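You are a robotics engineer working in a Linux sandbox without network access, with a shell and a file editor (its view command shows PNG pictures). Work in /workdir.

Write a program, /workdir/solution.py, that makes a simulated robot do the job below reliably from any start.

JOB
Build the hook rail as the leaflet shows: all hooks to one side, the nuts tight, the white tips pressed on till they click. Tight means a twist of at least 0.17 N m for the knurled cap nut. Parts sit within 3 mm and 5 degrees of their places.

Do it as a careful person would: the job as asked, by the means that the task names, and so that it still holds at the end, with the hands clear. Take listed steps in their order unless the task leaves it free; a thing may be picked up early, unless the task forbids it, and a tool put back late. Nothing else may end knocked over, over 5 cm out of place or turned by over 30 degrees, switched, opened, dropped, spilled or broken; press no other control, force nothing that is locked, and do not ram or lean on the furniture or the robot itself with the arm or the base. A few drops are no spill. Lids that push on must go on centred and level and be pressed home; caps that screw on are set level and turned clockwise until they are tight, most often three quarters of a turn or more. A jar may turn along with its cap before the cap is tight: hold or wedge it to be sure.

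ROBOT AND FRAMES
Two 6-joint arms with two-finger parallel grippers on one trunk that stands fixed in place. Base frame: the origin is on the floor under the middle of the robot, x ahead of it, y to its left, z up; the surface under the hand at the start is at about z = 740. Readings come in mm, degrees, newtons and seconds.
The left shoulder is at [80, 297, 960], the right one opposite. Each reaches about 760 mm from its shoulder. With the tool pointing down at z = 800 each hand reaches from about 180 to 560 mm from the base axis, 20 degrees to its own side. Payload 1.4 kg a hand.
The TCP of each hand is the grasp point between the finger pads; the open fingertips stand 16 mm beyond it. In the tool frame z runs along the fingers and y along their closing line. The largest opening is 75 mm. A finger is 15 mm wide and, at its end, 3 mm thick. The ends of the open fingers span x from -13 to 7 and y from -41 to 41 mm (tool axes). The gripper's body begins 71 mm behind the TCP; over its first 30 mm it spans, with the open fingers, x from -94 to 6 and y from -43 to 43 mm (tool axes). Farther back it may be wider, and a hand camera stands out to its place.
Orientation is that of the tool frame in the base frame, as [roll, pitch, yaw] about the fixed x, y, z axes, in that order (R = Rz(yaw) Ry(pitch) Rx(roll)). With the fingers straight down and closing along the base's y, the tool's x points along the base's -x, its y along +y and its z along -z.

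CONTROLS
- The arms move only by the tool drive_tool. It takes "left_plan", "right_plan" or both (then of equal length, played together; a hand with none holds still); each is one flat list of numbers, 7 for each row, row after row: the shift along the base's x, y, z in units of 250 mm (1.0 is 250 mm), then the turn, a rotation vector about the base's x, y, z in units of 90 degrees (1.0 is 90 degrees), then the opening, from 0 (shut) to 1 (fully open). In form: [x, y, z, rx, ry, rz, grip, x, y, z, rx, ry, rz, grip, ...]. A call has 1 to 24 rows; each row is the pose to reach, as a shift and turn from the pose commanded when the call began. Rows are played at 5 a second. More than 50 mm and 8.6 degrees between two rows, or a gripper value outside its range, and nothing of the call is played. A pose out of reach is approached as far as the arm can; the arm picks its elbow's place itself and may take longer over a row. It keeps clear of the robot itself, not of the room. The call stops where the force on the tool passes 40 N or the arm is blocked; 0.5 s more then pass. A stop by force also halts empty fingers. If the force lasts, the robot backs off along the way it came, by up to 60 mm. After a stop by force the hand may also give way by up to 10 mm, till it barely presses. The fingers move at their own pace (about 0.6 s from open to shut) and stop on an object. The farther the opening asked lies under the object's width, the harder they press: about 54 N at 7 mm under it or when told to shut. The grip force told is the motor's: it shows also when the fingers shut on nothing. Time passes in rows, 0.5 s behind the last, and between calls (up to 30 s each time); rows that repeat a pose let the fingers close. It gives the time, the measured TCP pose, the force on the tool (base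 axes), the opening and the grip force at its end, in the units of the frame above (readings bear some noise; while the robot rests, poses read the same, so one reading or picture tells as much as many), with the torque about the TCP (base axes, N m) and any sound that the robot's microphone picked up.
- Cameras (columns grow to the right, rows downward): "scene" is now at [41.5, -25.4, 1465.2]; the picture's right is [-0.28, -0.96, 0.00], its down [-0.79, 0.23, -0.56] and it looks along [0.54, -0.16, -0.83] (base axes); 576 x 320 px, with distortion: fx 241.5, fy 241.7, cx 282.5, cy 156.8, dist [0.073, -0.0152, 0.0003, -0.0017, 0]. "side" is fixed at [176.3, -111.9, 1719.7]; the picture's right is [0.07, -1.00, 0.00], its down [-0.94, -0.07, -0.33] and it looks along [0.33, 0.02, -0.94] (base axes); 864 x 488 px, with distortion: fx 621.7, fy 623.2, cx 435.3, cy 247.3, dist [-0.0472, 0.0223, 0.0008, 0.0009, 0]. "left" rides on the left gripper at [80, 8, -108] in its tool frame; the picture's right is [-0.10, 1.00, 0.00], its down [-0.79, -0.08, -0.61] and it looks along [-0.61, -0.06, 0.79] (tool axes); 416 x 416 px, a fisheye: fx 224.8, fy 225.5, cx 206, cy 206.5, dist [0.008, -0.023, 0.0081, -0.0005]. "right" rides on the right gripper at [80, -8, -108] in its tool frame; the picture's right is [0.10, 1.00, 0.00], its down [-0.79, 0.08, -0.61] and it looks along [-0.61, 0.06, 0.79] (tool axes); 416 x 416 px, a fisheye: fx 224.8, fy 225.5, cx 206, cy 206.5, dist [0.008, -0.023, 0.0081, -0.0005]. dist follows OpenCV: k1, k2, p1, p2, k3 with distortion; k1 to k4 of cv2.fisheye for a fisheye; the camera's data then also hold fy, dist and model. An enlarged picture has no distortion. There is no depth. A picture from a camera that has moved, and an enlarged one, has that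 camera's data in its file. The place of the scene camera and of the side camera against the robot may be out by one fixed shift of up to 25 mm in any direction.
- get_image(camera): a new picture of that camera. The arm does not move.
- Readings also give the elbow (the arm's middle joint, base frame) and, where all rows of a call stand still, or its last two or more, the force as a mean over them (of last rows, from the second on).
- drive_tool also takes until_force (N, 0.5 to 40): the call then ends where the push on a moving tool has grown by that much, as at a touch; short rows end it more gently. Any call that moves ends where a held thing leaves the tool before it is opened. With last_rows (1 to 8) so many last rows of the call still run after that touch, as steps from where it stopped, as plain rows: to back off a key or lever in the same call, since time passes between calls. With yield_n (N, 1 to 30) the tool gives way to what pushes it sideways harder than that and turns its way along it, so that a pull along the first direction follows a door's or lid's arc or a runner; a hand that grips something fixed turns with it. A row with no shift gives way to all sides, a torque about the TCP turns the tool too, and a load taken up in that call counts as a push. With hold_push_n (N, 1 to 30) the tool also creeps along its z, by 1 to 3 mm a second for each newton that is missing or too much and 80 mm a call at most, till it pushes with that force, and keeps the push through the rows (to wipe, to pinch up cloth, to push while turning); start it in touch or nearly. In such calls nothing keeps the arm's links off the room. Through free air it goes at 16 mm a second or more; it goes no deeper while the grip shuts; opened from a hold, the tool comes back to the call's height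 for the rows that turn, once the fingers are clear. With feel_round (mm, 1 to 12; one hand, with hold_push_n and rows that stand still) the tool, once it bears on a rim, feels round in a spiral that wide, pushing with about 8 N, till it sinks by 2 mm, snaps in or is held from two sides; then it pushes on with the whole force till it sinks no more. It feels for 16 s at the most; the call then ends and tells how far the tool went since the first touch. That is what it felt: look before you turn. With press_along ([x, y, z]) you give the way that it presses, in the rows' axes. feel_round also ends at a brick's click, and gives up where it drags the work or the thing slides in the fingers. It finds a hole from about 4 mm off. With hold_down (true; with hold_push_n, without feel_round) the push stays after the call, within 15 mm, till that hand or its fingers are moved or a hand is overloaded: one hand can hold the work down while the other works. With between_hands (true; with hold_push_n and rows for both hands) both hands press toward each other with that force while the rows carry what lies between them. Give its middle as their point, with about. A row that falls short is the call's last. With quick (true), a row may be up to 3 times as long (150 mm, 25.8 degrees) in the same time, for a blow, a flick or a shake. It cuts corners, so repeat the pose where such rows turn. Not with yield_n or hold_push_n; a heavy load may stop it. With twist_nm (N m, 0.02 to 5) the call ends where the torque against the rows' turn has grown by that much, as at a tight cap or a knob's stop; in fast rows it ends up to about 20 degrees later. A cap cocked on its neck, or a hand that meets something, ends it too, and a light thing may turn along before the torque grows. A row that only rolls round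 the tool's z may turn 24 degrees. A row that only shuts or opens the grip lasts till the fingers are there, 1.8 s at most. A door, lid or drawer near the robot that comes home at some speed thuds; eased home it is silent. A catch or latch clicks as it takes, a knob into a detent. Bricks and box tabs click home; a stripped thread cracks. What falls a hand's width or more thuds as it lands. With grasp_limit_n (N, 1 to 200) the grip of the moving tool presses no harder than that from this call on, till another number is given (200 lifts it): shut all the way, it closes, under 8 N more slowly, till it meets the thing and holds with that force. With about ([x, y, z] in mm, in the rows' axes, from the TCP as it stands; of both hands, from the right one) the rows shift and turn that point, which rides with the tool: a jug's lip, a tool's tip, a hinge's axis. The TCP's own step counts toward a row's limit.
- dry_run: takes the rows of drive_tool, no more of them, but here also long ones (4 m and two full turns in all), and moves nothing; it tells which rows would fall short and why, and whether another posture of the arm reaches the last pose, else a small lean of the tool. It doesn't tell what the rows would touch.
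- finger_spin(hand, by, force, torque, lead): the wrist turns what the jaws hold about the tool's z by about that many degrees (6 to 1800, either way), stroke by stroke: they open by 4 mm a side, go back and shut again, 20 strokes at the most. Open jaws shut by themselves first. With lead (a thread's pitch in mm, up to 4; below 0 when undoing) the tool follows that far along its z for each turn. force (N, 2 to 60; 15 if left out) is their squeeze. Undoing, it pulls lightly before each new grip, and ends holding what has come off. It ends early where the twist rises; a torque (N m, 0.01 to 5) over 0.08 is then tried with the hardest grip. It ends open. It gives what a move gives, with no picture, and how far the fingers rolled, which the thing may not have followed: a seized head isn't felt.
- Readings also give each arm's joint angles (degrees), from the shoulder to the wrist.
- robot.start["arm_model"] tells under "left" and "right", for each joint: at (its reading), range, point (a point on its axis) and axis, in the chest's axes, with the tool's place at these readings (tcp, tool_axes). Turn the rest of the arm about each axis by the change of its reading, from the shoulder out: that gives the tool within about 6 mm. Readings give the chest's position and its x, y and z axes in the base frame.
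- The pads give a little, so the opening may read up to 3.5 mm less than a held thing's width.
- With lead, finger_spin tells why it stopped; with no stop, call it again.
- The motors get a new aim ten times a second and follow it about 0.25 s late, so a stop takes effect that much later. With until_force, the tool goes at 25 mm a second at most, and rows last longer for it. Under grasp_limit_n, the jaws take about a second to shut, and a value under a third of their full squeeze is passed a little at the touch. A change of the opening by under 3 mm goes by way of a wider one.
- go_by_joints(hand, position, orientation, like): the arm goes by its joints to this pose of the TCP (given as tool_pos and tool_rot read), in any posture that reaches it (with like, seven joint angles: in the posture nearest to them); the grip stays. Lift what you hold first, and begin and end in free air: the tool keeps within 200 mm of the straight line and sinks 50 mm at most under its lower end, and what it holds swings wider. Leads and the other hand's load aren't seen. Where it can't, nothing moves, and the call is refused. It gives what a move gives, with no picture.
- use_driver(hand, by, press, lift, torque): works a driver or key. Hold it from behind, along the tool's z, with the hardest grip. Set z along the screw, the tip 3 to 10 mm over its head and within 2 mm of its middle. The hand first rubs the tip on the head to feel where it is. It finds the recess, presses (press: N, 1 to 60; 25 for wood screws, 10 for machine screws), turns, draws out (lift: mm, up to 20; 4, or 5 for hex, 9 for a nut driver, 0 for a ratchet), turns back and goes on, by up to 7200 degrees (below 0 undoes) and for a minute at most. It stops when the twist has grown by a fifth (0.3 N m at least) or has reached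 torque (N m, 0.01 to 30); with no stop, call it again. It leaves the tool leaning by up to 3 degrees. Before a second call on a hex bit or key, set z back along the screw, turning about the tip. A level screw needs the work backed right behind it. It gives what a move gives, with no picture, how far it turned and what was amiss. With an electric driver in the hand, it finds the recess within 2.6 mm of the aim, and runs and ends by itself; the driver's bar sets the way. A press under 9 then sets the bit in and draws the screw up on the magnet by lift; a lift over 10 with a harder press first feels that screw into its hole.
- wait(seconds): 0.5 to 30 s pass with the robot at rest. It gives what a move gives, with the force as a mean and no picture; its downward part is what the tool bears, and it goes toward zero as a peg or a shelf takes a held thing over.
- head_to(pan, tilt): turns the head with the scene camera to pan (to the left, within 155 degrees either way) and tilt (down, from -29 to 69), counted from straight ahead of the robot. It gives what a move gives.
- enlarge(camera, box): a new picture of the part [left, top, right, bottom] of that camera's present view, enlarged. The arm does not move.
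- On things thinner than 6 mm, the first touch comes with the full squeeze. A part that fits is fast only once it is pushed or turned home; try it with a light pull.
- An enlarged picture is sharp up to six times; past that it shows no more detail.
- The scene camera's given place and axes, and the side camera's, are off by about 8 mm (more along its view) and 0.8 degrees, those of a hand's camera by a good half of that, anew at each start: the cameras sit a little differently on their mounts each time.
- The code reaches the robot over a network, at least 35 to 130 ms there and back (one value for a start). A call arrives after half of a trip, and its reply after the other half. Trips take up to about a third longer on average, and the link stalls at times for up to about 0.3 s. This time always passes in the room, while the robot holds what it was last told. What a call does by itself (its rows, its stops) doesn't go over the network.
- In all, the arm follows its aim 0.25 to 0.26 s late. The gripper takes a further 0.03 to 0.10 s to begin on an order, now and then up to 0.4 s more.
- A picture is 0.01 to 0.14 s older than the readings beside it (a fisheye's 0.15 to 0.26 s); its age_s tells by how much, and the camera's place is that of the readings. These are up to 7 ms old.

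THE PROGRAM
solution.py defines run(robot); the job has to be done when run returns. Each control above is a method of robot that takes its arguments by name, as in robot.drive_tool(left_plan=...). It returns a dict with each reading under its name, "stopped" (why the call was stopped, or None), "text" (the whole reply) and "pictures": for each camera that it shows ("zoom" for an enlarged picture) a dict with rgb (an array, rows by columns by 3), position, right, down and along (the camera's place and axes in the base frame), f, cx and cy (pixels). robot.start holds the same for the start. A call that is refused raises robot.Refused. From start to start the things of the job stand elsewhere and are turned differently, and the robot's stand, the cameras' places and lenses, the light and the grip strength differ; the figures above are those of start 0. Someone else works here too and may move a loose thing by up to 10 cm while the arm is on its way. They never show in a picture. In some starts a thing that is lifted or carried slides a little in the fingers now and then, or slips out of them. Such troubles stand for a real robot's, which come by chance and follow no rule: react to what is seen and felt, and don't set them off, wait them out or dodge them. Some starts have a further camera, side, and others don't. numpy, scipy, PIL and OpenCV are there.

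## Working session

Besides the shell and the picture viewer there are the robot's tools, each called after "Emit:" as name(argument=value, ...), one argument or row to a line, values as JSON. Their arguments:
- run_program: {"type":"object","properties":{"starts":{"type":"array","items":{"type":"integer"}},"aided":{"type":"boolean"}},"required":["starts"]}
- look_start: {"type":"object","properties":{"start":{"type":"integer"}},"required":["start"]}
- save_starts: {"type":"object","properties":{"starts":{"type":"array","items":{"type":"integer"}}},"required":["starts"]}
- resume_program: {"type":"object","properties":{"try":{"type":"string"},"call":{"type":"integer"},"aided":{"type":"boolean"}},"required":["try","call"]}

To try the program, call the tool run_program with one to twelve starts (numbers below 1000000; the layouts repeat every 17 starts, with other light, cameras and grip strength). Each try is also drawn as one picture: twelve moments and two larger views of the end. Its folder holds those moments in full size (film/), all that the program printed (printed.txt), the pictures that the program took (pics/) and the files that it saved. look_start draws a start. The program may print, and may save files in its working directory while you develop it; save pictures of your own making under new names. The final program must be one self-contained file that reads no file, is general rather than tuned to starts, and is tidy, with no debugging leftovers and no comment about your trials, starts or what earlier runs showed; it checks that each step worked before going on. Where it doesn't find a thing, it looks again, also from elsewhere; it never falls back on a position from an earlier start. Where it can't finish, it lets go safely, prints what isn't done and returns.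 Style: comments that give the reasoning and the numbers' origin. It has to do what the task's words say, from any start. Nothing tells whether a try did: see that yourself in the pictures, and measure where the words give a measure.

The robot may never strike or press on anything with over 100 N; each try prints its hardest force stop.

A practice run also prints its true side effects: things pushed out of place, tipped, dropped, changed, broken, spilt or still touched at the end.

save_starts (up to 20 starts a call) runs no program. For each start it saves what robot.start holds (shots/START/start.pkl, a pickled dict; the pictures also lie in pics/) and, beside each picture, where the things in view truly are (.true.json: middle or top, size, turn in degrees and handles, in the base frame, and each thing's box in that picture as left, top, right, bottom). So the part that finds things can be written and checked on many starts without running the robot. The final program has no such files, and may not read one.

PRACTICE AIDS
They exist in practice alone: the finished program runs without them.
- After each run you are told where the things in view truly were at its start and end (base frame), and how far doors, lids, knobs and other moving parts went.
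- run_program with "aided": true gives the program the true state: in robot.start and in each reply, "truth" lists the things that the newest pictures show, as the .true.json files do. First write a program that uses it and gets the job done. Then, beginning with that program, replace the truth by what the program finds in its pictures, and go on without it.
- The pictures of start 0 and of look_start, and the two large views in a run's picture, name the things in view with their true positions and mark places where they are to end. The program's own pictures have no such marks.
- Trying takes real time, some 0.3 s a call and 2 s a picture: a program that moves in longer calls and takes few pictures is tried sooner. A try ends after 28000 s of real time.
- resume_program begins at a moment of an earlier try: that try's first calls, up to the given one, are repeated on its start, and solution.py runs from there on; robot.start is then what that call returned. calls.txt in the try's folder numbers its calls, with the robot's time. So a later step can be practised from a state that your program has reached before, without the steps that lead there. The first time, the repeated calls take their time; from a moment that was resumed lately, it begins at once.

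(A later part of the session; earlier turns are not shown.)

```bash
cd /workdir && cat src/60_job.py && cat dev/main.py dev/00_log.py
```

```text
# ---------------------------------------------------------------- finding and fetching

# Hand poses for the calibration: stud, yaw against the arm's own direction, tilt, and the
# TCP's height over the stud. They differ in each wrist joint, to tell the errors apart.
TEST_POSES = dict(right=[(2, 0, 0, 90), (3, 0, 0, 35), (3, 70, 5, 45), (2, -60, 5, 45), (1, 0, 30, 40),
                         (0, 0, 22, 35), (2, 0, -10, 40)],
                  left=[(0, 0, 15, 110), (0, 35, 25, 50), (0, -20, 35, 40)])
# Where the fingertips feel for the table: bearing and distance from the arm's base.
TOUCH_SPOTS = dict(right=[(45, 430), (20, 230), (-30, 400)], left=[(-15, 430), (-35, 280)])
TRAIL = 1.3                  # how far over its aim a hand ends that comes down
STUD_SPOT = 50.0 * UP        # in the stud's bright thread, which is what a fit goes by


class Hands(Workplace):
    """Finds things with the cameras, takes them up and sets them down."""

    def __init__(self, robot):
        super().__init__()
        self.robot = robot
        self.right, self.left = Arm(robot, "right"), Arm(robot, "left")
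        self.head_error = None

    def travel(self, arm, target, opening=None):
        if arm.play(self.route(arm, target), opening=opening):
            raise Setback("the %s hand was stopped on its way" % arm.side)

    def park(self, arm):
        """Out to its own side, clear of the other arm and of the head camera's view."""
        outward = 85.0 * np.sign(arm.base[1])
        target = arm.base * [1, 1, 0] + flat(outward) * 260 + UP * 1020, attitude(outward)
        if norm(arm.goal[0] - target[0]) > 60:
            arm.play(self.route(arm, target) if self.plate else arm.arc(arm.goal, target))

    def survey(self):
        """Map the table with the head camera."""
        self.park(self.left)
        self.park(self.right)
        self.robot.head_to(pan=-12, tilt=60)          # the middle of the tiles
        lens = View(self.robot.get_image(camera="scene")["pictures"]["scene"])
        boxes = [lens.box(np.array([(x, y, z) for x in xs for y in ys for z in (TABLE, TABLE + 20)]), 96)
                 for xs in TILE_XS for ys in TILE_YS]
        tiles = [View(self.robot.enlarge(camera="scene", box=box)["pictures"]["zoom"]) for box in boxes]
        if self.head_error is None:
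            plate = Survey(tiles).strip("plate", 62, TABLE)
            if plate is None:
                raise Setback("the wall plate is not in sight")
            self.head_error = plate.pos[2] - TABLE
        for tile in tiles:
            tile.pos = tile.pos - UP * self.head_error
        self.map = Survey(tiles)
        level = lambda thing, height: thing.at(self.map.ground(self.map.view.pixels(thing.pos), height))
        if self.plate:
            found = self.map.follow(self.plate, self.fitted)
            log("follow", found.pos - self.plate.pos, found.yaw - self.plate.yaw, found.match)
            self.move_plate(found.at(np.r_[found.pos[:2], self.plate.pos[2]]))
        else:
            self.plate = level(self.map.strip("plate", 62, TABLE), TABLE)
            self.stand = self.map.stand()
        self.leaflet = self.map.leaflet() or self.leaflet
        bar = self.wanted("bar") and self.map.strip("bar", 33, BAR_LIES)
        self.loose = [level(bar, BAR_LIES)] if bar else []
        if bar and not self.blocks:
            rest = [block((-26, 26), (y - 8, y + 8), (-14, 0)) for y in (-85, 85)] + [block((-26, 26), (-85, 85), (-14, -9))]
            self.blocks = [Thing("rest", self.loose[0].pos, bar.axes, rest)]
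        self.loose += self.map.parts(self.things())
        # A nut that mirrors a lamp can pass for a tip; the numbers tell.
        tips = sorted((part for part in self.loose if part.kind == "tip"), key=lambda part: part.light)
        for part in tips[:max(len(tips) - self.wanted("tip"), 0)]:
            if sum(other.kind == "nut" for other in self.loose) < self.wanted("nut"):
                self.loose[self.loose.index(part)] = Thing("nut", part.pos)
        log("survey", self.right.reply["time_s"], " ".join("%s %.0f %.0f," % (p.kind, *p.pos[:2]) for p in sorted(self.loose, key=lambda p: p.kind)), self.plate.pos)
        show(self.map.view, self.things(but=self.stand), "map")

    def look(self, arm, thing, reach, spread, turns=(0,), but=None, level=True, cover=()):
        """Find the thing in an enlarged picture, within `reach` mm of where it is expected."""
        view = arm.close_view(thing.skin, reach + 4)
        cover = [arm.fingers_in(view), *cover] + [other for other in self.things(but) if other.kind not in ("plate", "stand")
                                                  and other.gap(np.array([thing.pos, view.pos])).min() < 120]
        found = best_fit(view, thing, reach, spread, turns, cover, level)
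        show(view, [found], thing.kind, cover)
        return found

    def calibrate(self, arm):
        """Look at the studs from several sides, and work out from that where the hand truly is."""
        play = 8.0 if arm is self.right else 0.5
        surveyed, arm.sightings, arm.touches = self.plate, [], []
        if arm is self.left:
            arm.errors[6:9] = self.right.errors[6:9]
        # The black fingertips show best against bare wood, which there is beside the plate.
        for bearing in (-25, -50, 0):
            pose = arm.base * [1, 1, 0] + flat(bearing) * 280 + UP * (TABLE + 170), attitude(bearing)
            self.travel(arm, pose, opening=FULL_OPENING)
            if arm.find_fingers():
                break
        for number, (index, yaw, tilt, height) in enumerate(TEST_POSES[arm.side]):
            pos = self.plate.world(STUD_PLACES[index]) + UP * (STUD_TOP + height)
            outward = unit((pos - arm.base) * [1, 1, 0])
            axes = attitude(heading(outward) + yaw, tilt)
            poses = [(pos - mm * outward, axes) for mm in range(60 * (number == 0), 300, 10)]
            pose = next((pose for pose in poses if arm.slack(*pose) > 12
                         and arm.clearance([pose], FULL_OPENING, self.things()) > 15), None)
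            if pose is None:
                continue
            self.travel(arm, pose, opening=FULL_OPENING)
            arm.settle(*pose)
            if number == 0:
                # The studs are all alike, so first the plate's ends have to tell which is which.
                view = arm.wide_view()
                rough = search(view, self.plate, 70, range(-6, 7, 2), grain=1.5, step=3, cover=[arm.fingers_in(view)])
                show(view, [rough], "plate")
                for spot in STUD_PLACES[[0, 3]] + STUD_SPOT:
                    arm.sight(view, rough.world(spot), spot, 1.5)
                self.move_plate(arm.calibrate(surveyed, play))
            for place in STUD_PLACES:
                stud = Thing("stud", self.plate.world(place))
                if arm.sees(stud.world(STUD_SPOT)):
                    found = self.look(arm, stud, 14, [3, 3, 1, 2, 2, 0])
                    if found.match > 0.35:
                        arm.sight(found.view, found.world(STUD_SPOT), place + STUD_SPOT, 0.12)
            self.move_plate(arm.calibrate(surveyed, play))
        # The studs stand in one line and leave open how the table leans about it.
        points, room = self.open_table()
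        for bearing, reach in TOUCH_SPOTS[arm.side]:
            costs = norm((points - arm.base - flat(bearing) * reach)[:, :2]) + 5 * np.maximum(50 - room, 0)
            for point in points[np.argsort(costs)[:30]]:
                pose = point + UP * (FINGERTIP + 12), attitude(heading(point - arm.base))
                if (arm.slack(*drawn_back(pose, 30)) > 5
                        and arm.clearance([(pose[0] - 12 * UP, pose[1])], 10, self.things()) > 20):
                    self.travel(arm, pose, opening=10)
                    arm.touch_table()
                    break
        self.move_plate(arm.calibrate(surveyed, play))
        log("cal", arm.errors, self.plate.pos, norm(arm.fit.fun[:3 * len(arm.sightings)].reshape(-1, 3)), arm.fit.fun[3 * len(arm.sightings):][:len(arm.touches)])

    def sight_part(self, arm, part, reach, spread, turns=0, **options):
        """Like look, for any part; the bar is too long for one picture."""
        if part.kind == "bar":
            return self.look_along(arm, part, reach, spread[:5] + [1.0], **options)
        if part.kind == "hook":
            return self.look(arm, part, reach, spread[:5] + [3], range(-turns, turns + 1, 2), **options)
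        return self.look(arm, part, reach, spread, **options)

    def look_along(self, arm, thing, reach, spread, but=None, level=True, cover=()):
        """Find the bar or the plate from pictures of each hole or stud in sight."""
        rise = STUD_SPOT if thing.kind == "plate" else 6 * UP
        spots = [spot for spot in thing.world(STUD_PLACES + rise) if arm.sees(spot, cover)]
        if not spots:
            return thing.at(thing.pos)
        views = [arm.close_view(spot, reach + 20) for spot in sorted(spots, key=lambda s: norm(s - arm.lens.pos))]
        cover = [arm.fingers_in(views[0]), *cover]
        rough = search(views[0], thing, reach, grain=0.5, cover=cover, level=level)
        # The nearest picture places one spot; the others turn the thing about that spot:
        # on the table about the upright, in the hand about the closing line.
        pivot = rough.pos + min(spots, key=lambda s: norm(s - arm.lens.pos)) - thing.pos
        swings = from_rotvec(np.outer(np.arange(-6, 6.1, 0.5), UP / 2 if level else thing.axes[:, 0]))
        trials = [rough.at(pivot + swing @ (rough.pos - pivot), swing @ rough.axes) for swing in swings]
        if thing.kind == "bar" and len(views) > 1:
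            rough = max(trials, key=lambda trial: sum(search(view, trial, 0.8, cover=cover, level=False).match
                                                      for view in views[1:]))
        found = refine(views, refine(views, rough, spread, cover=cover), spread, cover=cover, prior=thing)
        found.view = views[0]
        for view in views:
            show(view, [found], thing.kind, cover)
        return found

    def take(self, arm, grip, part, known):
        """Pick up the part, which the survey knows as `known`."""
        # Two looks from 35 mm apart tell how far away it is.
        pos, axes = drawn_back(grip.on(part), HOVER)
        sides = [(pos + mm * unit(axes[:, 1] * [1, 1, 0]), axes) for mm in (35, -35, 0)]
        first = next((pose for pose in sides if arm.slack(*pose) > 3 and arm.clearance(
            [pose, ((pos + pose[0]) / 2, axes)], grip.opening, self.things()) > 10), sides[2])
        self.travel(arm, first, opening=grip.opening)
        fits, height = [], part.pos[2]
        for reach, play, turns in ((18, 3, 10), (5, 2, 2)):
            if fits:
                arm.move(*drawn_back(grip.on(part), HOVER))
            arm.settle(*(drawn_back(grip.on(part), 24) if fits else first))
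            fits.append(self.sight_part(arm, part, reach, [play, play, 1.5, 0, 0, 0], turns, but=known))
            was, part = part, fits[-1] if part.kind == "bar" else crossing(fits, height)
            log("look", part.kind, fits[-1].pos - was.pos, part.pos - was.pos, wrap(part.yaw - was.yaw), fits[-1].match)
            if fits[-1].match < 0.3:
                raise Setback("a %s is not where it was" % part.kind)
        pos, axes = grip.on(part)
        if arm.play(arm.line(pos + 12 * UP, axes, 6.0) + arm.line(pos - TRAIL * UP, axes, 4.0, (pos + 12 * UP, axes)),
                    until_force=12):
            if arm.pose[0][2] > pos[2] + 3.5:
                raise Setback("the fingers met something beside a %s" % part.kind)
            arm.move(arm.goal[0] + 2.5 * UP)
        arm.grip(0)
        log("shut", arm.width, arm.force, arm.pose[0] - pos)
        if abs(arm.width + PAD_GIVE - grip.width) > 3.2:
            raise Setback("the fingers missed a %s" % part.kind)
        load = part.seen_from(*arm.pose)
        # The pads centre it between them, and bring one that they met askew straight.
        load.pos[1] -= load.world(PRONG * (grip.hold == "prong") + UP * (HOLDS[grip.hold][1] + 3))[1]
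        arm.load, arm.hold = load.at(load.pos, Grip(grip.hold, grip.tilt, grip.turned).axes.T), grip
        self.loose.remove(known)
        arm.play(arm.line(pos + 12 * UP, step=5.0) + arm.line(*drawn_back((pos, axes), HOVER), 15.0, (pos + 12 * UP, axes)))
        self.check_load(arm)

    def check_load(self, arm):
        """Look how the load lies in the hand now; it may have slid."""
        load = arm.load
        if arm.width < 3:
            raise Setback("a %s has slipped out of the hand" % load.kind)
        found = self.sight_part(arm, load.carried_by(*arm.pose), 6, [1, 1, 1, 2, 2, 0], 6, level=False)
        new = found.seen_from(*found.view.tool)
        log("held", arm.width, new.pos - load.pos, to_rotvec(new.axes @ load.axes.T), found.match)
        if found.match < 0.3:
            raise Setback("a %s does not lie in the hand as it should" % load.kind)
        arm.load = new
        return found

    def release(self, arm, opening):
        arm.grip(opening)
        arm.load = None
        pos, axes = arm.goal
        arm.play(arm.line(pos + 22 * UP, step=8.0) + [drawn_back((pos, axes), HOVER)])

    def set_down(self, arm, spot, look=True):
        self.travel(arm, drawn_back(holding(arm.load, spot), HOVER))
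        if look:
            self.check_load(arm)
        pos, axes = holding(arm.load, spot)
        arm.move(pos + 8 * UP, axes, step=15.0)
        log("set down", bool(arm.lower(16)), arm.load.carried_by(*arm.pose).pos - spot.pos)
        left = arm.load.carried_by(*arm.pose)
        self.loose.append(left.at(np.r_[left.pos[:2], spot.pos[2]], turn(2, left.yaw)))
        self.release(arm, arm.hold.opening)
        return self.loose[-1]


def holding(load, place):
    """The hand's pose that brings its load to this place."""
    axes = place.axes @ load.axes.T
    return place.pos - axes @ load.pos, axes

def run(robot):
    try:
        Job(Timed(robot)).build();log('DONE')
    except Exception:
        import traceback;log('FAILED',traceback.format_exc())


_log=[None,0,None]
def log(*a):
    if _log[0] is None: _log[0]=open('log.txt','w')
    f=lambda x: np.array2string(x,precision=1,suppress_small=True,max_line_width=300) if isinstance(x,np.ndarray) else '%.2f'%x if isinstance(x,float) else str(x)
    _log[0].write(' '.join(map(f,a))+'\n');_log[0].flush()
def show(view,things,name,cover=()):
    import pickle
    im=(255*(np.clip(view.rgb,0,255)/255.)**.7).astype(np.uint8)
    for t in things:
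        for x,y in outline(view,t,1.,cover)[1]: im[int(round(y)),int(round(x))]=(255,0,0)
    cv2.putText(im,'%d %s '%(_log[1],name)+' '.join('%.2f'%t.match for t in things),(3,14),0,.5,(0,255,255),1)
    cv2.imwrite('v%03d_%s.jpg'%(_log[1],name),im[...,::-1],[1,92])
    if name=='map': view=copy.copy(view);view.rgb=np.clip(view.rgb,0,255).astype(np.uint8)
    pickle.dump((dict(view.__dict__),[(t.kind,t.pos,t.axes) for t in things],[(t.kind,t.pos,t.axes,getattr(t,'opening',None)) for t in cover]),open('v%03d_%s.pkl'%(_log[1],name),'wb'))
    _log[1]+=1
def save_state(J,name):
    import pickle
    T=lambda t:(t.kind,t.pos,t.axes)
    d=dict(plate=T(J.plate),loose=[T(t) for t in J.loose],fitted=[T(t) for t in J.fitted],head_error=J.head_error,start=J.robot.start,
        arms={a.side:dict(errors=a.errors,mount=a.mount,aim=a.aim,opening=a.opening,sightings=a.sightings,read=a.read,width=a.width,reply={k:v for k,v in a.reply.items() if k!='pictures'}) for a in (J.right,J.left)},
        blocks=[(b.pos,b.axes,[s.corners for s in b.solids]) for b in J.blocks],leaflet=J.leaflet and (J.leaflet.pos,J.leaflet.axes,J.leaflet.solids[0].corners),map=(J.map.grey,dict(J.map.view.__dict__,rgb=J.map.view.rgb.astype(np.uint8))))
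    if hasattr(J,'last'):
        g=J.last[0];d['last']=((g.hold,g.tilt,g.turned,g.roll),T(J.last[1]),T(J.last[2]))
    pickle.dump(d,open(name+'.pkl','wb'));log('STATE',name,J.right.reply['time_s'],'call',J.robot.n,J.robot.T)
def load_state(robot,f):
    import pickle
    d=pickle.load(open(f,'rb'));robot=Timed(robot);robot.start=d['start'];J=Job(robot)
    J.plate=Thing(*d['plate']);J.loose=[Thing(*t) for t in d['loose']];J.fitted=[Thing(*t) for t in d['fitted']];J.head_error=d['head_error']
    for a in (J.right,J.left): a.__dict__.update(d['arms'][a.side])
    J.blocks=[Thing('rest',p,a,[Hull(c) for c in cs]) for p,a,cs in d.get('blocks',[])]
    J.leaflet=d['leaflet'] and Thing('leaflet',*d['leaflet'][:2],[Hull(d['leaflet'][2])])
    J.map=Survey.__new__(Survey);J.map.grey=d['map'][0];J.map.view=View.__new__(View);J.map.view.__dict__.update(d['map'][1])
    J.stand=J.map.stand()
    if 'last' in d: J.last=Grip(*d['last'][0]),Thing(*d['last'][1]),Thing(*d['last'][2])
    return J
class Timed:
    def __init__(s,r): s.__dict__.update(r=r,T={},n=0)
    def __setattr__(s,k,v): s.__dict__[k]=v
    def __getattr__(s,k):
        import time
        f=getattr(s.r,k)
        if k in ('start','Refused'): return f
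        def g(**a):
            t=time.time();r=f(**a);e=s.T.setdefault(k,[0,0]);e[0]+=1;e[1]+=round(time.time()-t,1);s.n+=1;return r
        return g
```

```bash
cd /workdir && cat src/40_arm.py
```

```text
# ---------------------------------------------------------------- one arm

class Setback(Exception):
    """A step did not work out; the caller looks again and retries."""


# What the readings get wrong, and by about how much (one standard deviation): six joint
# offsets, a shift of the base against the head camera's survey, a turn of the camera
# about the TCP, and the sag of shoulder, elbow and wrist at full lever.
ERROR_SIZES = np.array([0.7, 1, 1, 3, 2.5, 2.5] + [20, 20, 8] + [0.5] * 3 + [0.7, 0.5, 0.5])
FULL_OPENING = 75.0
ROWS, ROW_SHIFT, ROW_TURN = 24, 49.0, 8.55      # what drive_tool takes, with a little to spare


def joint_errors(q, errors):
    levers = np.sin(np.radians(np.cumsum(q[..., 1:4], -1)))
    extra = np.zeros(q.shape) + errors[:6]
    extra[..., 1:4] += levers * errors[12:15]
    return extra


class Arm:
    """Moves one hand in true coordinates; the calibration turns them into readings."""

    def __init__(self, robot, side):
        self.robot, self.side = robot, side
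        model = robot.start["arm_model"][side]
        self.base = np.array([*model["point"][0][:2], model["point"][1][2]]) + robot.start["chest position"]
        self.errors = np.zeros(len(ERROR_SIZES))
        self.note(robot.start)
        self.aim = self.read
        self.opening = FULL_OPENING
        self.lens = View(robot.start["pictures"][side])
        pos, axes = self.read
        self.mount = self.told_mount = (self.lens.pos - pos) @ axes, axes.T @ self.lens.axes
        self.sightings, self.touches = [], []
        self.load = self.hold = None              # the part in the hand, in tool axes, and its Grip

    # -- readings and calibration

    def note(self, reply):
        self.reply = reply
        get = lambda name: reply[self.side + "_" + name]
        self.read = np.array(get("tool_pos")), Rotation.from_euler("xyz", get("tool_rot"), degrees=True).as_matrix()
        self.width, self.force, self.moment = get("width"), np.array(get("wrist_force")), np.array(get("moment"))

    def true_pose(self, q, errors):
        pos, axes = forward(q + joint_errors(q, errors))
        return pos + self.base + errors[6:9], axes

    def camera_pose(self, pos, axes, errors):
        axes = axes @ from_rotvec(errors[9:12])
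        return pos + axes @ self.mount[0], axes @ self.mount[1]

    def joints(self, pos, axes):
        """The joint readings that put the hand truly there."""
        q = inverse(pos - self.base - self.errors[6:9], axes)
        return q - joint_errors(q, self.errors)

    def slack(self, pos, axes):
        """Degrees to the nearest joint limit. The elbow counts half, since the last
        degrees before it is stretched out add next to no reach."""
        q = self.joints(pos, axes)
        room = np.minimum(q - JOINT_LOW, JOINT_HIGH - q)
        return (room * [1, 1, 0.5, 1, 1, 1]).min(-1)

    def to_reading(self, pos, axes):
        q = self.joints(pos, axes)
        q[..., 2] = np.maximum(q[..., 2], FOREARM_KINK + 3)      # out of reach: the nearest posture
        (read, read_axes), (true, true_axes) = forward(q), self.true_pose(q, self.errors)
        return pos + read + self.base - true, read_axes @ np.swapaxes(true_axes, -1, -2) @ axes

    def to_true(self, pos, axes):
        return self.true_pose(inverse(pos - self.base, axes), self.errors)

    @property
    def pose(self):
        return self.to_true(*self.read)

    @property
    def goal(self):
        return self.to_true(*self.aim)

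    # -- motion

    def play(self, poses, opening=None, **options):
        """Drive through these true poses, a row each; tells why the call stopped."""
        if opening is not None:
            self.opening = float(np.clip(opening, 0, FULL_OPENING))
        way, longer = [self.aim], 3 if options.get("quick") else 1
        for end in zip(*self.to_reading(np.array([p for p, _ in poses]), np.array([a for _, a in poses]))):
            way += between(way[-1], end, ROW_SHIFT * longer, ROW_TURN * longer)
        for first in range(0, len(way) - 1, ROWS):
            pos, axes = (np.array(column) for column in zip(*way[first:first + ROWS + 1]))
            rows = np.c_[(pos[1:] - pos[0]) / 250, to_rotvec(axes[1:] @ axes[0].T) / 90,
                         np.full(len(pos) - 1, self.opening / FULL_OPENING)]
            self.note(self.robot.drive_tool(**{self.side + "_plan": rows.ravel().tolist()}, **options))
            self.aim, stopped = (pos[-1], axes[-1]), self.reply["stopped"]
            if stopped:
                # After a touch the aim stays on the rows' line; after other stops it is the reading.
                along = np.linspace(pos[:-1], pos[1:], 20, axis=1).reshape(-1, 3)
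                nearest = norm(along - self.read[0]).argmin()
                self.aim = (along[nearest], axes[nearest // 20 + 1]) if "row's line" in stopped else self.read
                if "asked" not in stopped: log("STOP", self.side, stopped, self.pose[0], self.force)
                return stopped
        return None

    def line(self, pos, axes=None, step=30.0, origin=None):
        """Poses along the straight way to there, from the present aim if no origin is given."""
        origin = origin or self.goal
        return between(origin, (pos, origin[1] if axes is None else axes), step, 7.0)

    def arc(self, origin, target, step=35.0):
        """Poses that swing round the pan axis: reach and roll then change evenly,
        so that no joint meets its end between two poses that are in reach."""
        ends = []
        for pos, axes in (origin, target):
            yaw, roll, pitch = Rotation.from_matrix(axes @ DOWN).as_euler("ZXY", degrees=True)
            bearing = heading(pos - self.base)
            ends.append([bearing, norm((pos - self.base)[:2]), pos[2], wrap(yaw - bearing), -pitch, roll])
        start, change = np.array(ends[0]), np.subtract(ends[1], ends[0])
        length = norm(change[:3] * [np.radians(max(ends[0][1], ends[1][1])), 1, 1])
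        swing = norm(np.array([change[0] + change[3], change[4], change[5]]))
        count = int(np.ceil(max(length / step, swing / 7.0))) + 2
        speed = np.minimum(np.minimum(np.arange(count), np.arange(count)[::-1]) * 0.4 + 0.35, 1.0)
        bearing, out, z, yaw, tilt, roll = (start + np.outer(np.cumsum(speed) / speed.sum(), change)).T
        points = self.base * [1, 1, 0] + flat(bearing) * out[:, None] + UP * z[:, None]
        return list(zip(points, attitude(bearing + yaw, tilt, roll)))

    def move(self, pos, axes=None, step=30.0, **options):
        return self.play(self.line(pos, axes, step), **options)

    def settle(self, pos, axes):
        """Come to rest there. Friction and gear play leave the hand up to 2 mm behind,
        half of it unseen by the readings; a dying spiral leaves it within 0.4 mm."""
        spiral = [(pos + flat(120.0 * k) * 4.5 * 0.79 ** k, turn(2, (-0.79) ** k) @ axes) for k in range(10)]
        if self.play(self.line(pos, axes) + spiral + [(pos, axes)]):
            raise Setback("the %s hand was stopped on its way" % self.side)
        # What is left is partly chance, and partly sag or a wrong idea of the robot's aim.
        miss, swing = self.read[0] - self.aim[0], to_rotvec(self.read[1] @ self.aim[1].T)
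        share = 0.3 if norm(miss) < 3 and norm(swing) < 1 else 0.9
        self.aim = self.aim[0] + share * miss, from_rotvec(share * swing) @ self.aim[1]
        log("  settle", miss, swing)

    def lower(self, depth, force=5):
        """Straight down by at most `depth`, until something is touched."""
        return self.move(self.goal[0] - depth * UP, step=4.0, until_force=force)

    def grip(self, opening, **options):
        self.play([self.goal], opening=opening, **options)

    # -- its camera

    def place(self, view):
        """Give a hand camera's picture the true pose of its camera."""
        if view.joints is None:
            axes = view.axes @ self.told_mount[1].T
            view.joints = inverse(view.pos - axes @ self.told_mount[0] - self.base, axes)
        view.tool = self.true_pose(view.joints, self.errors)
        view.pos, view.axes = self.camera_pose(*view.tool, self.errors)
        return view

    def wide_view(self):
        return self.place(View(self.robot.get_image(camera=self.side)["pictures"][self.side]))

    def close_view(self, points, margin):
        """An enlarged picture of these points and that many mm around them."""
        self.lens.pos, self.lens.axes = self.camera_pose(*self.pose, self.errors)
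        around = margin * np.array([[1, 0, 0], [-1, 0, 0], [0, 1, 0], [0, -1, 0]]) @ self.lens.axes.T
        box = self.lens.box((np.atleast_2d(points)[:, None] + around).reshape(-1, 3), self.lens.size[0] / 6)
        return self.place(View(self.robot.enlarge(camera=self.side, box=box)["pictures"]["zoom"]))

    def fingers_in(self, view):
        return Thing("fingers", *view.tool, fingers(self.width, 80))

    def sees(self, point, cover=()):
        """Whether the point is in the camera's field, with neither hand nor these things before it."""
        self.lens.pos, self.lens.axes = self.camera_pose(*self.pose, self.errors)
        ray = np.linspace(point, self.lens.pos, 80)
        hand = Thing("fingers", *self.pose, fingers(self.width, 87) + [block((-94, 6), (-43, 43), (-101, -71))])
        return (self.lens.shows(self.lens.pixels(point), 18)
                and all(thing.gap(ray).min() > 5 for thing in [hand, *cover]))

    def find_fingers(self):
        """The camera sits up to 10 mm off its told place; the open fingertips tell the true one."""
        ends = np.array([[7, -40, 6], [7, 40, 6]])
        view = self.close_view(self.pose[0] + ends @ self.pose[1].T, 22)
        guess = Thing("fingers", *view.tool, fingers(FULL_OPENING, 22))
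        nearer = unit(view.pos - guess.pos)
        found = max((search(view, guess.at(guess.pos + mm * nearer), 14, grain=0.5, level=False)
                     for mm in range(-12, 13, 3)), key=lambda trial: trial.match)
        found = refine([view], found, [4, 4, 4, 0.4, 0.4, 0.4], prior=guess)
        log("fingers", self.side, (found.pos - guess.pos) @ guess.axes, found.match)
        views = [self.close_view(found.world(end), 20) for end in ends]
        found = refine(views, found, [4, 4, 4, 0.4, 0.4, 0.4], prior=guess)
        log("fingers", self.side, (found.pos - guess.pos) @ guess.axes, to_rotvec(guess.axes.T @ found.axes), found.match)
        show(views[0], [found], "fingers")
        show(views[1], [found], "fingers")
        if found.match > 0.3:
            self.mount = (view.pos - found.pos) @ found.axes, found.axes.T @ view.axes
        return found.match > 0.3

    def sight(self, view, point, spot, doubt):
        """Remember that the view shows this spot of the plate at that point, to within `doubt` degrees."""
        self.sightings.append((view.joints, (point - view.pos) @ view.axes, spot, doubt))

    def touch_table(self):
        """Feel for the table with the fingertips, from 12 mm over it."""
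        if self.lower(24):
            self.touches.append(inverse(self.read[0] - self.base, self.read[1]))
        log("table", self.pose[0], self.force)
        self.move(self.goal[0] + 30 * UP)

    def calibrate(self, plate, play):
        """Find the errors with which all sightings agree, and the plate's pose, which may
        differ by about `play` mm from the given one. A single picture tells a direction
        well and a distance badly, hence the twentyfold doubt along the line of sight."""
        joints, seen, spots, doubts = (np.array(column) for column in zip(*self.sightings))
        rays, count = unit(seen), len(ERROR_SIZES)
        moved = lambda x: plate.at(plate.pos + play * x[:3] * [1, 1, 0.2], turn(2, play / 5 * x[3]) @ plate.axes)

        def misses(x):
            errors = x[:count] * ERROR_SIZES
            pos, axes = self.camera_pose(*self.true_pose(joints, errors), errors)
            miss = np.einsum("ni,nij->nj", moved(x[count:]).world(spots) - pos, axes) - seen
            miss = (miss - 0.95 * (miss * rays).sum(1)[:, None] * rays) / (np.radians(doubts) * norm(seen))[:, None]
            pos, axes = self.true_pose(np.reshape(self.touches, (-1, 6)), errors)
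            over_table = pos[:, 2] + FINGERTIP * axes[:, 2, 2] - TABLE
            return np.r_[(miss / (1 + (norm(miss)[:, None] / 3) ** 2) ** 0.25).ravel(), over_table / 0.5, x]

        fit = least_squares(misses, np.r_[self.errors / ERROR_SIZES, np.zeros(4)])
        self.errors = fit.x[:count] * ERROR_SIZES
        self.fit = fit
        return moved(fit.x[count:])

    # -- room for the hand

    @functools.cache
    def shape(self, opening):
        """The hand's solids in tool axes, from the task's figures and side views of it."""
        roots = [Hull([(x, side * (opening / 2 + y), FINGERTIP - back)
                       for back, far, thick in ((25, -27, 7.5), (70, -75, 22), (87, -94, 22))
                       for x in (7, far) for y in (0, thick)]) for side in (-1, 1)]
        corners = np.array([(x, y, z) for x in (-14, 14) for y in (-14, 14) for z in (-26, 2)])
        camera = Hull(corners @ self.told_mount[1].T + self.told_mount[0])
        strut, body = block((-20, 80), (-15, 15), (-125, -111)), block((-94, 8), (-45, 45), (-101, -71))
        return fingers(opening, 25) + roots + [camera, strut, body, block((-76, -12), (-32, 32), (-200, -101))]

    def clearance(self, poses, opening, things, load=None):
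        """The least gap in mm that hand and load leave to these things at these poses."""
        pos, axes = np.array([p for p, _ in poses]), np.array([a for _, a in poses])
        hand = Thing("hand", (0, 0, 0), solids=self.shape(opening))
        points = np.concatenate([solid.corners for solid in hand.solids] + ([load.skin] if load else []))
        points = pos[:, None] + points @ axes.transpose(0, 2, 1)
        # The motor of the wrist's yaw stands 100 mm forward of the wrist and doesn't roll with the hand.
        q = self.joints(pos, axes)
        forward_axis = (turn(2, q[:, 0]) @ turn(1, q[:, 1:4].sum(1) - 180))[:, :, 0]
        motor = pos - axes @ WRIST_TO_TCP + 75 * forward_axis
        gaps = [1e3]
        for thing in things:
            if thing.gap(pos).min() > 300:
                continue
            skin = thing.skin[None] - pos[:, None]
            near = (skin @ axes)[norm(skin) < 230]
            gaps += [thing.gap(points).min(), thing.gap(motor).min() - 42, hand.gap(near).min(initial=1e3)]
        return min(gaps)
```

```bash
cd /workdir && cat src/50_plan.py src/30_survey.py
```

```text
# ---------------------------------------------------------------- choosing a grip

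# Where a part is held: its width between the pads, and how far over its foot the
# fingertips end (on a hook's hub just over the saddle, on the bar a little under it).
HOLDS = dict(spacer=(20, 3), nut=(22, 5), tip=(15, 3), hook=(20, 10), prong=(7, 24), bar=(30, -3))
ROUND = ("spacer", "nut", "tip")
SIDE_ROOM = 7.0                      # between an open finger and the part
PAD = np.array([1.5, 0.0, 13.0])     # the middle of the pad's end, in tool axes
TILTS = (0, 5, 10, -10, 15, 20, -20, 25, 30, -30, 35, 40, -40, 44, 48, -48, 52)
HOVER = 45.0                         # how far a hand draws back from its work


class Grip:
    """The tool's pose in a part's frame. Tilting the hand about its closing line adds up
    to 200 mm of reach and leaves the pads flat on the part's upright sides."""

    def __init__(self, hold, tilt, turned=0.0, roll=0.0):
        self.hold, self.tilt, self.turned, self.roll = hold, tilt, turned, roll
        self.width, low = HOLDS[hold]
        self.opening = self.width + 2 * SIDE_ROOM
        self.axes = attitude(turned, tilt, roll)
        lowest = min(self.axes[2] @ (x, 0, FINGERTIP) for x in (-4.2, 7))
        self.pos = PRONG * (hold == "prong") - self.axes @ PAD * [1, 1, 0] + UP * (low - lowest)
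        self.cost = (2 * abs(tilt) + 4 * abs(roll) + 60 * (hold == "prong")
                     + 0.4 * abs(wrap(turned, 180)) * (hold == "hook"))

    def on(self, part):
        return part.world(self.pos), part.axes @ self.axes


def grips(kind, tilts=TILTS, prong=False):
    if kind == "hook":       # the fingers have to pass either side of its arm
        found = [Grip(kind, tilt, side + askew) for tilt in tilts for side in (0, 180)
                 for askew in (0, -15, 15, -30, 30)]
        found += [Grip("prong", tilt, turned) for tilt in tilts for turned in range(0, 360, 20) if prong]
    elif kind == "bar":      # across its middle, where it hangs level
        found = [Grip(kind, tilt, turned, roll) for tilt in range(-30, 31, 5) for turned in (-90, 90)
                 for roll in (0, -4, 4, -8, 8, -12, 12, -16, 16)]
    else:
        found = [Grip(kind, tilt) for tilt in tilts]
    return sorted(found, key=lambda grip: grip.cost)


def drawn_back(pose, distance):
    """Straight up, and a little back for a tilted hand, which has less reach higher up."""
    pos, axes = pose
    return pos + distance * (UP - 0.3 * axes[..., 2] * [1, 1, 0]), axes


class Workplace:
    """Where everything is, and how a hand gets about between it."""

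    def __init__(self):
        self.plate = self.leaflet = self.stand = self.map = None
        self.loose = []          # parts on the table, the bar among them
        self.fitted = []         # parts on the rail
        self.blocks = []

    def on_plate(self, thing):
        return thing.carried_by(self.plate.pos, self.plate.axes)

    def move_plate(self, plate):
        own = [part.seen_from(self.plate.pos, self.plate.axes) for part in self.fitted]
        self.plate = plate
        self.fitted = [self.on_plate(part) for part in own]

    def wanted(self, kind):
        """How many parts of this kind the rail still lacks."""
        return (1 if kind == "bar" else len(STUD_PLACES)) - sum(part.kind == kind for part in self.fitted)

    def things(self, but=None):
        things = [self.plate, self.leaflet, self.stand] + self.fitted + self.loose + self.blocks
        return [thing for thing in things if thing is not None and thing is not but]

    def has_room(self, arm, grip, place, but):
        """Whether the open hand fits round a part at that place, and on its way in."""
        pose, things = grip.on(place), self.things(but)
        if place.kind == "hook":
            things.append(Thing("rest", place.pos, place.axes, place.solids[:2] if grip.hold == "hook"
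                                else place.solids[2:]))
        poses = [drawn_back(pose, distance) for distance in (0, 15, HOVER)]
        camera_low = (pose[0] + pose[1] @ arm.told_mount[0])[2] - 18
        return camera_low > TABLE + 8 and arm.clearance(poses, grip.opening, things) > 2.5

    def best_place(self, arm, grip, places, but, limit=np.inf):
        """Of these (cost, place) pairs the cheapest that this grip can serve, with its cost.
        A round part is given the yaw that suits the hand."""
        swings = np.arange(-180, 180, 10) if places[0][1].kind in ROUND else np.zeros(1)
        extra = np.repeat([cost for cost, _ in places], len(swings))
        pos = np.repeat([place.pos for _, place in places], len(swings), 0)
        yaws = np.add.outer([place.yaw for _, place in places], swings).ravel()
        pose = pos + turn(2, yaws) @ grip.pos, turn(2, yaws) @ grip.axes
        slack = np.minimum(arm.slack(*pose), arm.slack(*drawn_back(pose, HOVER)))
        costs = extra + 0.1 * np.abs(wrap(yaws + grip.turned - heading(pos - arm.base))) + 150 / np.maximum(slack, 1)
        for i in np.argsort(costs):
            if slack[i] > 5 and costs[i] < limit:
                place = places[0][1].at(pos[i], turn(2, yaws[i]))
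                if self.has_room(arm, grip, place, but):
                    return costs[i], place
        return np.inf, None

    def transfer(self, arm, part, targets, choices):
        """The best of these grips with which the arm can move the part to one of the
        (cost, place) targets: the grip and the part's poses before and after, or None."""
        best_cost, best = np.inf, None
        for grip in choices:
            if grip.cost >= best_cost or not targets:
                break
            taking, start = self.best_place(arm, grip, [(grip.cost, part)], part, best_cost)
            if start:
                # A part that is gripped askew comes straight between the pads as it is lifted.
                straight = Grip(grip.hold, grip.tilt, grip.turned)
                leaving, end = self.best_place(arm, straight, targets, part, best_cost - taking)
                if end:
                    best_cost, best = taking + leaving, (grip, start, end)
        return best

    def open_table(self, but=None):
        """Points all over the table, and how much room there is round each."""
        x, y = np.meshgrid(np.arange(260.0, 600, 20), np.arange(-560.0, 400, 20))
        points = np.c_[x.ravel(), y.ravel(), np.full(x.size, TABLE)]
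        gaps = [thing.gap(points + 5 * UP) for thing in self.things(but)]
        return points, np.min([self.map.bare(points) + 10] + gaps, 0)

    def free_spots(self, part, right):
        """(cost, place) pairs on the table from which the right hand can take the part
        upright. The more room the better, and a hook is wanted as it will sit."""
        points, room = self.open_table(but=part)
        others = self.things(but=part)
        reach = norm((points - right.base)[:, :2])
        costs = np.maximum(70 - room, 0) + 0.15 * np.maximum(np.abs(reach - 350) - 50, 0)
        costs += 0.03 * (norm(points - part.pos) + norm(points - self.plate.pos))
        spots = []
        for i in np.argsort(costs):
            if room[i] > 32 and 230 < reach[i] < 480 and all(norm(points[i] - spot.pos) > 45 for _, spot in spots):
                for swing in range(-180, 180, 20) if part.kind == "hook" else (0,):
                    spot = part.at(points[i], turn(2, self.plate.yaw + 180 + swing))
                    if (min(thing.gap(spot.skin).min() for thing in others) > 15
                            and self.map.bare(spot.skin * [1, 1, 0] + TABLE * UP).min() > 12):
                        spots.append((costs[i] + abs(swing), spot))
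        return spots

    def route(self, arm, target):
        """Poses from the hand's aim to the target: up, clear of the board, across and down."""
        def in_the_open(pose, height, pull):
            pos, axes = drawn_back(pose, max(height - pose[0][2], 0))
            inward = unit((arm.base - pos) * [1, 1, 0])
            above = next((pos + mm * inward for mm in range(0, 200, 10) if arm.slack(pos + mm * inward, axes) > 4), pos)
            pos = above + inward * min(pull, max(norm((above - arm.base)[:2]) - 380, 0))
            near_board = abs(pos[1]) < 520 and pos[2] < 1000
            return (above, axes), (np.r_[max(pos[0], 300), pos[1:]] if near_board else pos, axes)

        things, routes = self.things(), []
        for height, pull in ((TABLE + 115, 0), (TABLE + 115, 70), (TABLE + 170, 70), (TABLE + 170, 200), (1020, 200)):
            corners = [arm.goal, *in_the_open(arm.goal, height, pull), *in_the_open(target, height, pull)[::-1], target]
            poses = []
            for leg, (origin, end) in enumerate(zip(corners, corners[1:])):
                if leg == 2:
                    poses += arm.arc(origin, end)
                elif norm(end[0] - origin[0]) > 1:
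                    poses += arm.line(*end, step=25.0, origin=origin)
            slack = min(arm.slack(*pose) for pose in poses)
            routes.append((min(arm.clearance(poses[:-1], arm.opening, things, arm.load), 10 + 10 * slack), poses))
            if routes[-1][0] > 10:
                break
        return max(routes, key=lambda route: route[0])[1]


# ---------------------------------------------------------------- the survey

# The stretch of table that either arm can reach, in tiles that the head camera enlarges.
TILE_XS = ((120, 360), (340, 580), (560, 820))
TILE_YS = ((-700, -310), (-340, 50), (20, 410))
MAP_GRAIN = 0.7          # mm to a pixel of the map, about what the tiles resolve
MAP_CORNER = np.array([TILE_XS[-1][1], TILE_YS[-1][1], TABLE])
BAR_LIES = TABLE + 14    # on its two blocks


def warmth(rgb):
    """Red over blue: 0.5 to 0.8 on the table's wood in any light, near 0 on the parts."""
    return np.log((rgb[..., 0] + 8.0) / (rgb[..., 2] + 8.0))


def patches(mask, least):
    """The mask's connected patches of at least that many square mm, as pixel lists."""
    count, labels, stats, _ = cv2.connectedComponentsWithStats(mask.astype(np.uint8))
    return [np.argwhere(labels[y:y + h, x:x + w] == i)[:, ::-1] + (x, y)
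            for i, (x, y, w, h, area) in enumerate(stats) if i and area * MAP_GRAIN ** 2 >= least]


def morph(mask, operation, size):
    disc = cv2.getStructuringElement(cv2.MORPH_ELLIPSE, (int(size / MAP_GRAIN) | 1,) * 2)
    return cv2.morphologyEx(mask.astype(np.uint8), operation, disc) > 0


class Survey:
    """Pictures taken from one place, joined into a map that looks straight down."""

    def __init__(self, tiles):
        eye = tiles[0].pos
        x, y = np.meshgrid(np.arange(MAP_CORNER[0], TILE_XS[0][0], -MAP_GRAIN),
                           np.arange(MAP_CORNER[1], TILE_YS[0][0], -MAP_GRAIN), indexing="ij")
        ground = np.stack([x, y, np.full(x.shape, TABLE)], -1)
        rgb, best = np.zeros(ground.shape, np.float32), np.zeros(x.shape)
        for tile in tiles:
            px = tile.pixels(ground).astype(np.float32)
            inside = np.minimum(px, tile.size - 1 - px).min(-1) * tile.shows(px)
            # Each picture has an exposure of its own; its wood is brought to one level.
            wood = tile.rgb[warmth(tile.rgb) > 0.35]
            gain = 130 / np.median(wood[:, 1]) if len(wood) > 2000 else 1.0
            rgb[inside > best] = gain * cv2.remap(tile.rgb, px, None, cv2.INTER_LINEAR)[inside > best]
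            best = np.maximum(best, inside)
        self.view = View(dict(rgb=rgb, position=eye, right=[0, -1, 0], down=[-1, 0, 0], along=[0, 0, -1],
                              f=(eye[2] - TABLE) / MAP_GRAIN, cx=(MAP_CORNER[1] - eye[1]) / MAP_GRAIN,
                              cy=(MAP_CORNER[0] - eye[0]) / MAP_GRAIN))
        soft = cv2.GaussianBlur(rgb, (0, 0), 1.0)
        warm = warmth(soft)
        self.grey = warm < 0.6 * np.median(warm[warm > 0.35])
        # Brightness as a share of the wood's nearby, which evens out the shadows.
        around = lambda a: cv2.blur((a * ~self.grey).astype(np.float32), (120, 120)) + 1e-3 * a.mean()
        self.light = soft[..., 1] / (around(soft[..., 1]) / around(np.ones(x.shape)))

    def ground(self, px, height):
        """The points at this height that these pixels show."""
        offset = (np.asarray(px, float) - self.view.centre) / self.view.focal * (self.view.pos[2] - height)
        return np.concatenate([self.view.pos[:2] - offset[..., ::-1], 0 * offset[..., :1] + height], -1)

    def strip(self, kind, width, height):
        """The plate or the bar: a black strip, 340 mm long and about this wide."""
        for patch in patches(morph(self.grey & (self.light < 0.95), cv2.MORPH_OPEN, 7), 0.6 * 340 * width):
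            points = self.ground(patch, height + 4)
            _, _, (along, across, _) = np.linalg.svd(points - points.mean(0), full_matrices=False)
            sizes = np.sqrt(12) * (points @ np.c_[along, across]).std(0)
            if abs(sizes[0] - 340) < 30 and abs(sizes[1] - width) < 12:
                guess = Thing(kind, points.mean(0) - 4 * UP, turn(2, wrap(heading(across), 180)))
                view = self.view.crop(guess.world(STUD_PLACES), 100)
                # Its length tells how far away it is: the camera's height may be 30 mm off.
                px = self.view.pixels(guess.pos)
                trials = [search(view, guess.at(self.ground(px, height + rise)), 5, step=3)
                          for rise in range(-36, 37, 6)]
                return refine([view], max(trials, key=lambda trial: trial.match), [3, 3, 6, 0, 0, 1], step=2)
        return None

    def leaflet(self):
        """The leaflet on its stand, from the straight foot of the large white patch."""
        for patch in patches(morph(self.grey & (self.light > 1.05), cv2.MORPH_OPEN, 10), 8000):
            lowest = np.zeros(self.view.size[0])
            np.maximum.at(lowest, patch[:, 0], patch[:, 1])
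            foot = self.ground(np.c_[np.arange(len(lowest)), lowest][lowest > 20], TABLE)
            lines = [(angle, foot @ flat(angle)) for angle in np.arange(-25.0, 25.0, 0.5)]
            angle, ahead = max(lines, key=lambda line: (line[1] < line[1].min() + 5).sum())
            ends = (foot @ flat(angle + 90))[ahead < ahead.min() + 5]
            if np.ptp(ends) > 250 and ahead.min() > 400:
                # It is 425 mm wide and 270 mm high, and its top leans back by 150 mm.
                wedge = Hull([(x, y, z) for x, z in ((0, 0), (145, 270), (170, 270), (170, 0))
                              for y in (ends.min() - 3, ends.max() + 3)])
                return Thing("leaflet", flat(angle) * ahead.min() + UP * TABLE, turn(2, angle), [wedge])
        return None

    def stand(self):
        """The robot's own board, 65 to 140 mm over the table's near edge, and the posts of
        arms and head on it. It reaches no farther than where the wood begins to show."""
        columns = self.view.pixels(np.array([(200, y, TABLE) for y in range(-400, 200, 20)]))[:, 0].astype(int)
        rows = len(self.grey) - 5 - np.argmin(self.grey[-5::-1, columns], 0)
        front = min(np.median(self.ground(np.c_[columns, rows], 880)[:, 0]), 190)
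        posts = [Lathe([(65, 880), (65, 1100)], (x, y, 0)) for x, y in ((60, 300), (60, -300), (-30, 0))]
        return Thing("stand", (0, 0, 0), solids=[block((-150, front + 2), (-470, 470), (802, 885))] + posts)

    def parts(self, known):
        """The small parts on the table, leaving out what these known things show."""
        # The parts are under 26 mm wide; plate, bar, leaflet and the room are wider.
        wide = morph(morph(morph(self.grey, cv2.MORPH_CLOSE, 2), cv2.MORPH_OPEN, 27), cv2.MORPH_DILATE, 3)
        small = morph(self.grey & ~wide, cv2.MORPH_OPEN, 3)
        found = []
        for patch in patches(morph(small, cv2.MORPH_CLOSE, 4), 110):
            middle, area = patch.mean(0), len(patch) * MAP_GRAIN ** 2
            length, breadth = 4 * MAP_GRAIN * np.linalg.svd(patch - middle, compute_uv=False) / np.sqrt(len(patch))
            ray = np.array([self.ground(middle, TABLE + height) for height in range(0, 80, 4)])
            if breadth < 8 or length > 110 or any(thing.gap(ray).min() < 8 for thing in known):
                continue
            # What stands out from the wood is a part's top: black on a spacer, about as
            # bright as the wood on a chrome nut, and half as bright again on a tip.
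            light = np.percentile(self.light[patch[:, 1], patch[:, 0]], 75)
            kinds = (["hook"] if length > 42 and area > 550 else ["spacer"] if light < 0.55
                     else ["tip"] if light > 1.45 else ["nut"] if light < 1.1 else ["nut", "tip"])
            fits = [self.part(kind, middle) for kind in kinds]
            found.append(max(fits, key=lambda fit: fit.match + (light - 1.3) * (fit.kind == "tip")))
            found[-1].light = light
        return found

    def part(self, kind, middle):
        guess = Thing(kind, self.ground(middle, TABLE + 12) - 12 * UP)
        hook = kind == "hook"
        view = self.view.crop(guess.pos, 130 if hook else 60)
        rough = search(view, guess, 22 if hook else 8, turns=range(0, 360, 5) if hook else (0,))
        return refine([view], rough, [2, 2, 0, 0, 0, 4 * hook])

    def room(self):
        wood = ~morph(self.grey, cv2.MORPH_OPEN, 27) & self.view.rgb.any(-1)
        return cv2.distanceTransform(np.pad(wood, 1).astype(np.uint8), cv2.DIST_L2, 3)[1:-1, 1:-1] * MAP_GRAIN

    def bare(self, points):
        """For each point on the table, how many mm of bare wood lie all round it."""
        px = np.clip(np.round(self.view.pixels(points)).astype(int), 0, self.view.size - 1)
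        return self.room[px[..., 1], px[..., 0]]

    def follow(self, plate, cover):
        """The plate, with these parts on it, near where it was."""
        view = self.view.crop(plate.skin, 220)
        rough = search(view, plate.at(plate.pos * [1, 1, 0] + TABLE * UP), 110, range(-12, 13, 2), 2.0, 4.0, cover)
        return refine([view], rough, [3, 3, 0, 0, 0, 1], step=2)
```

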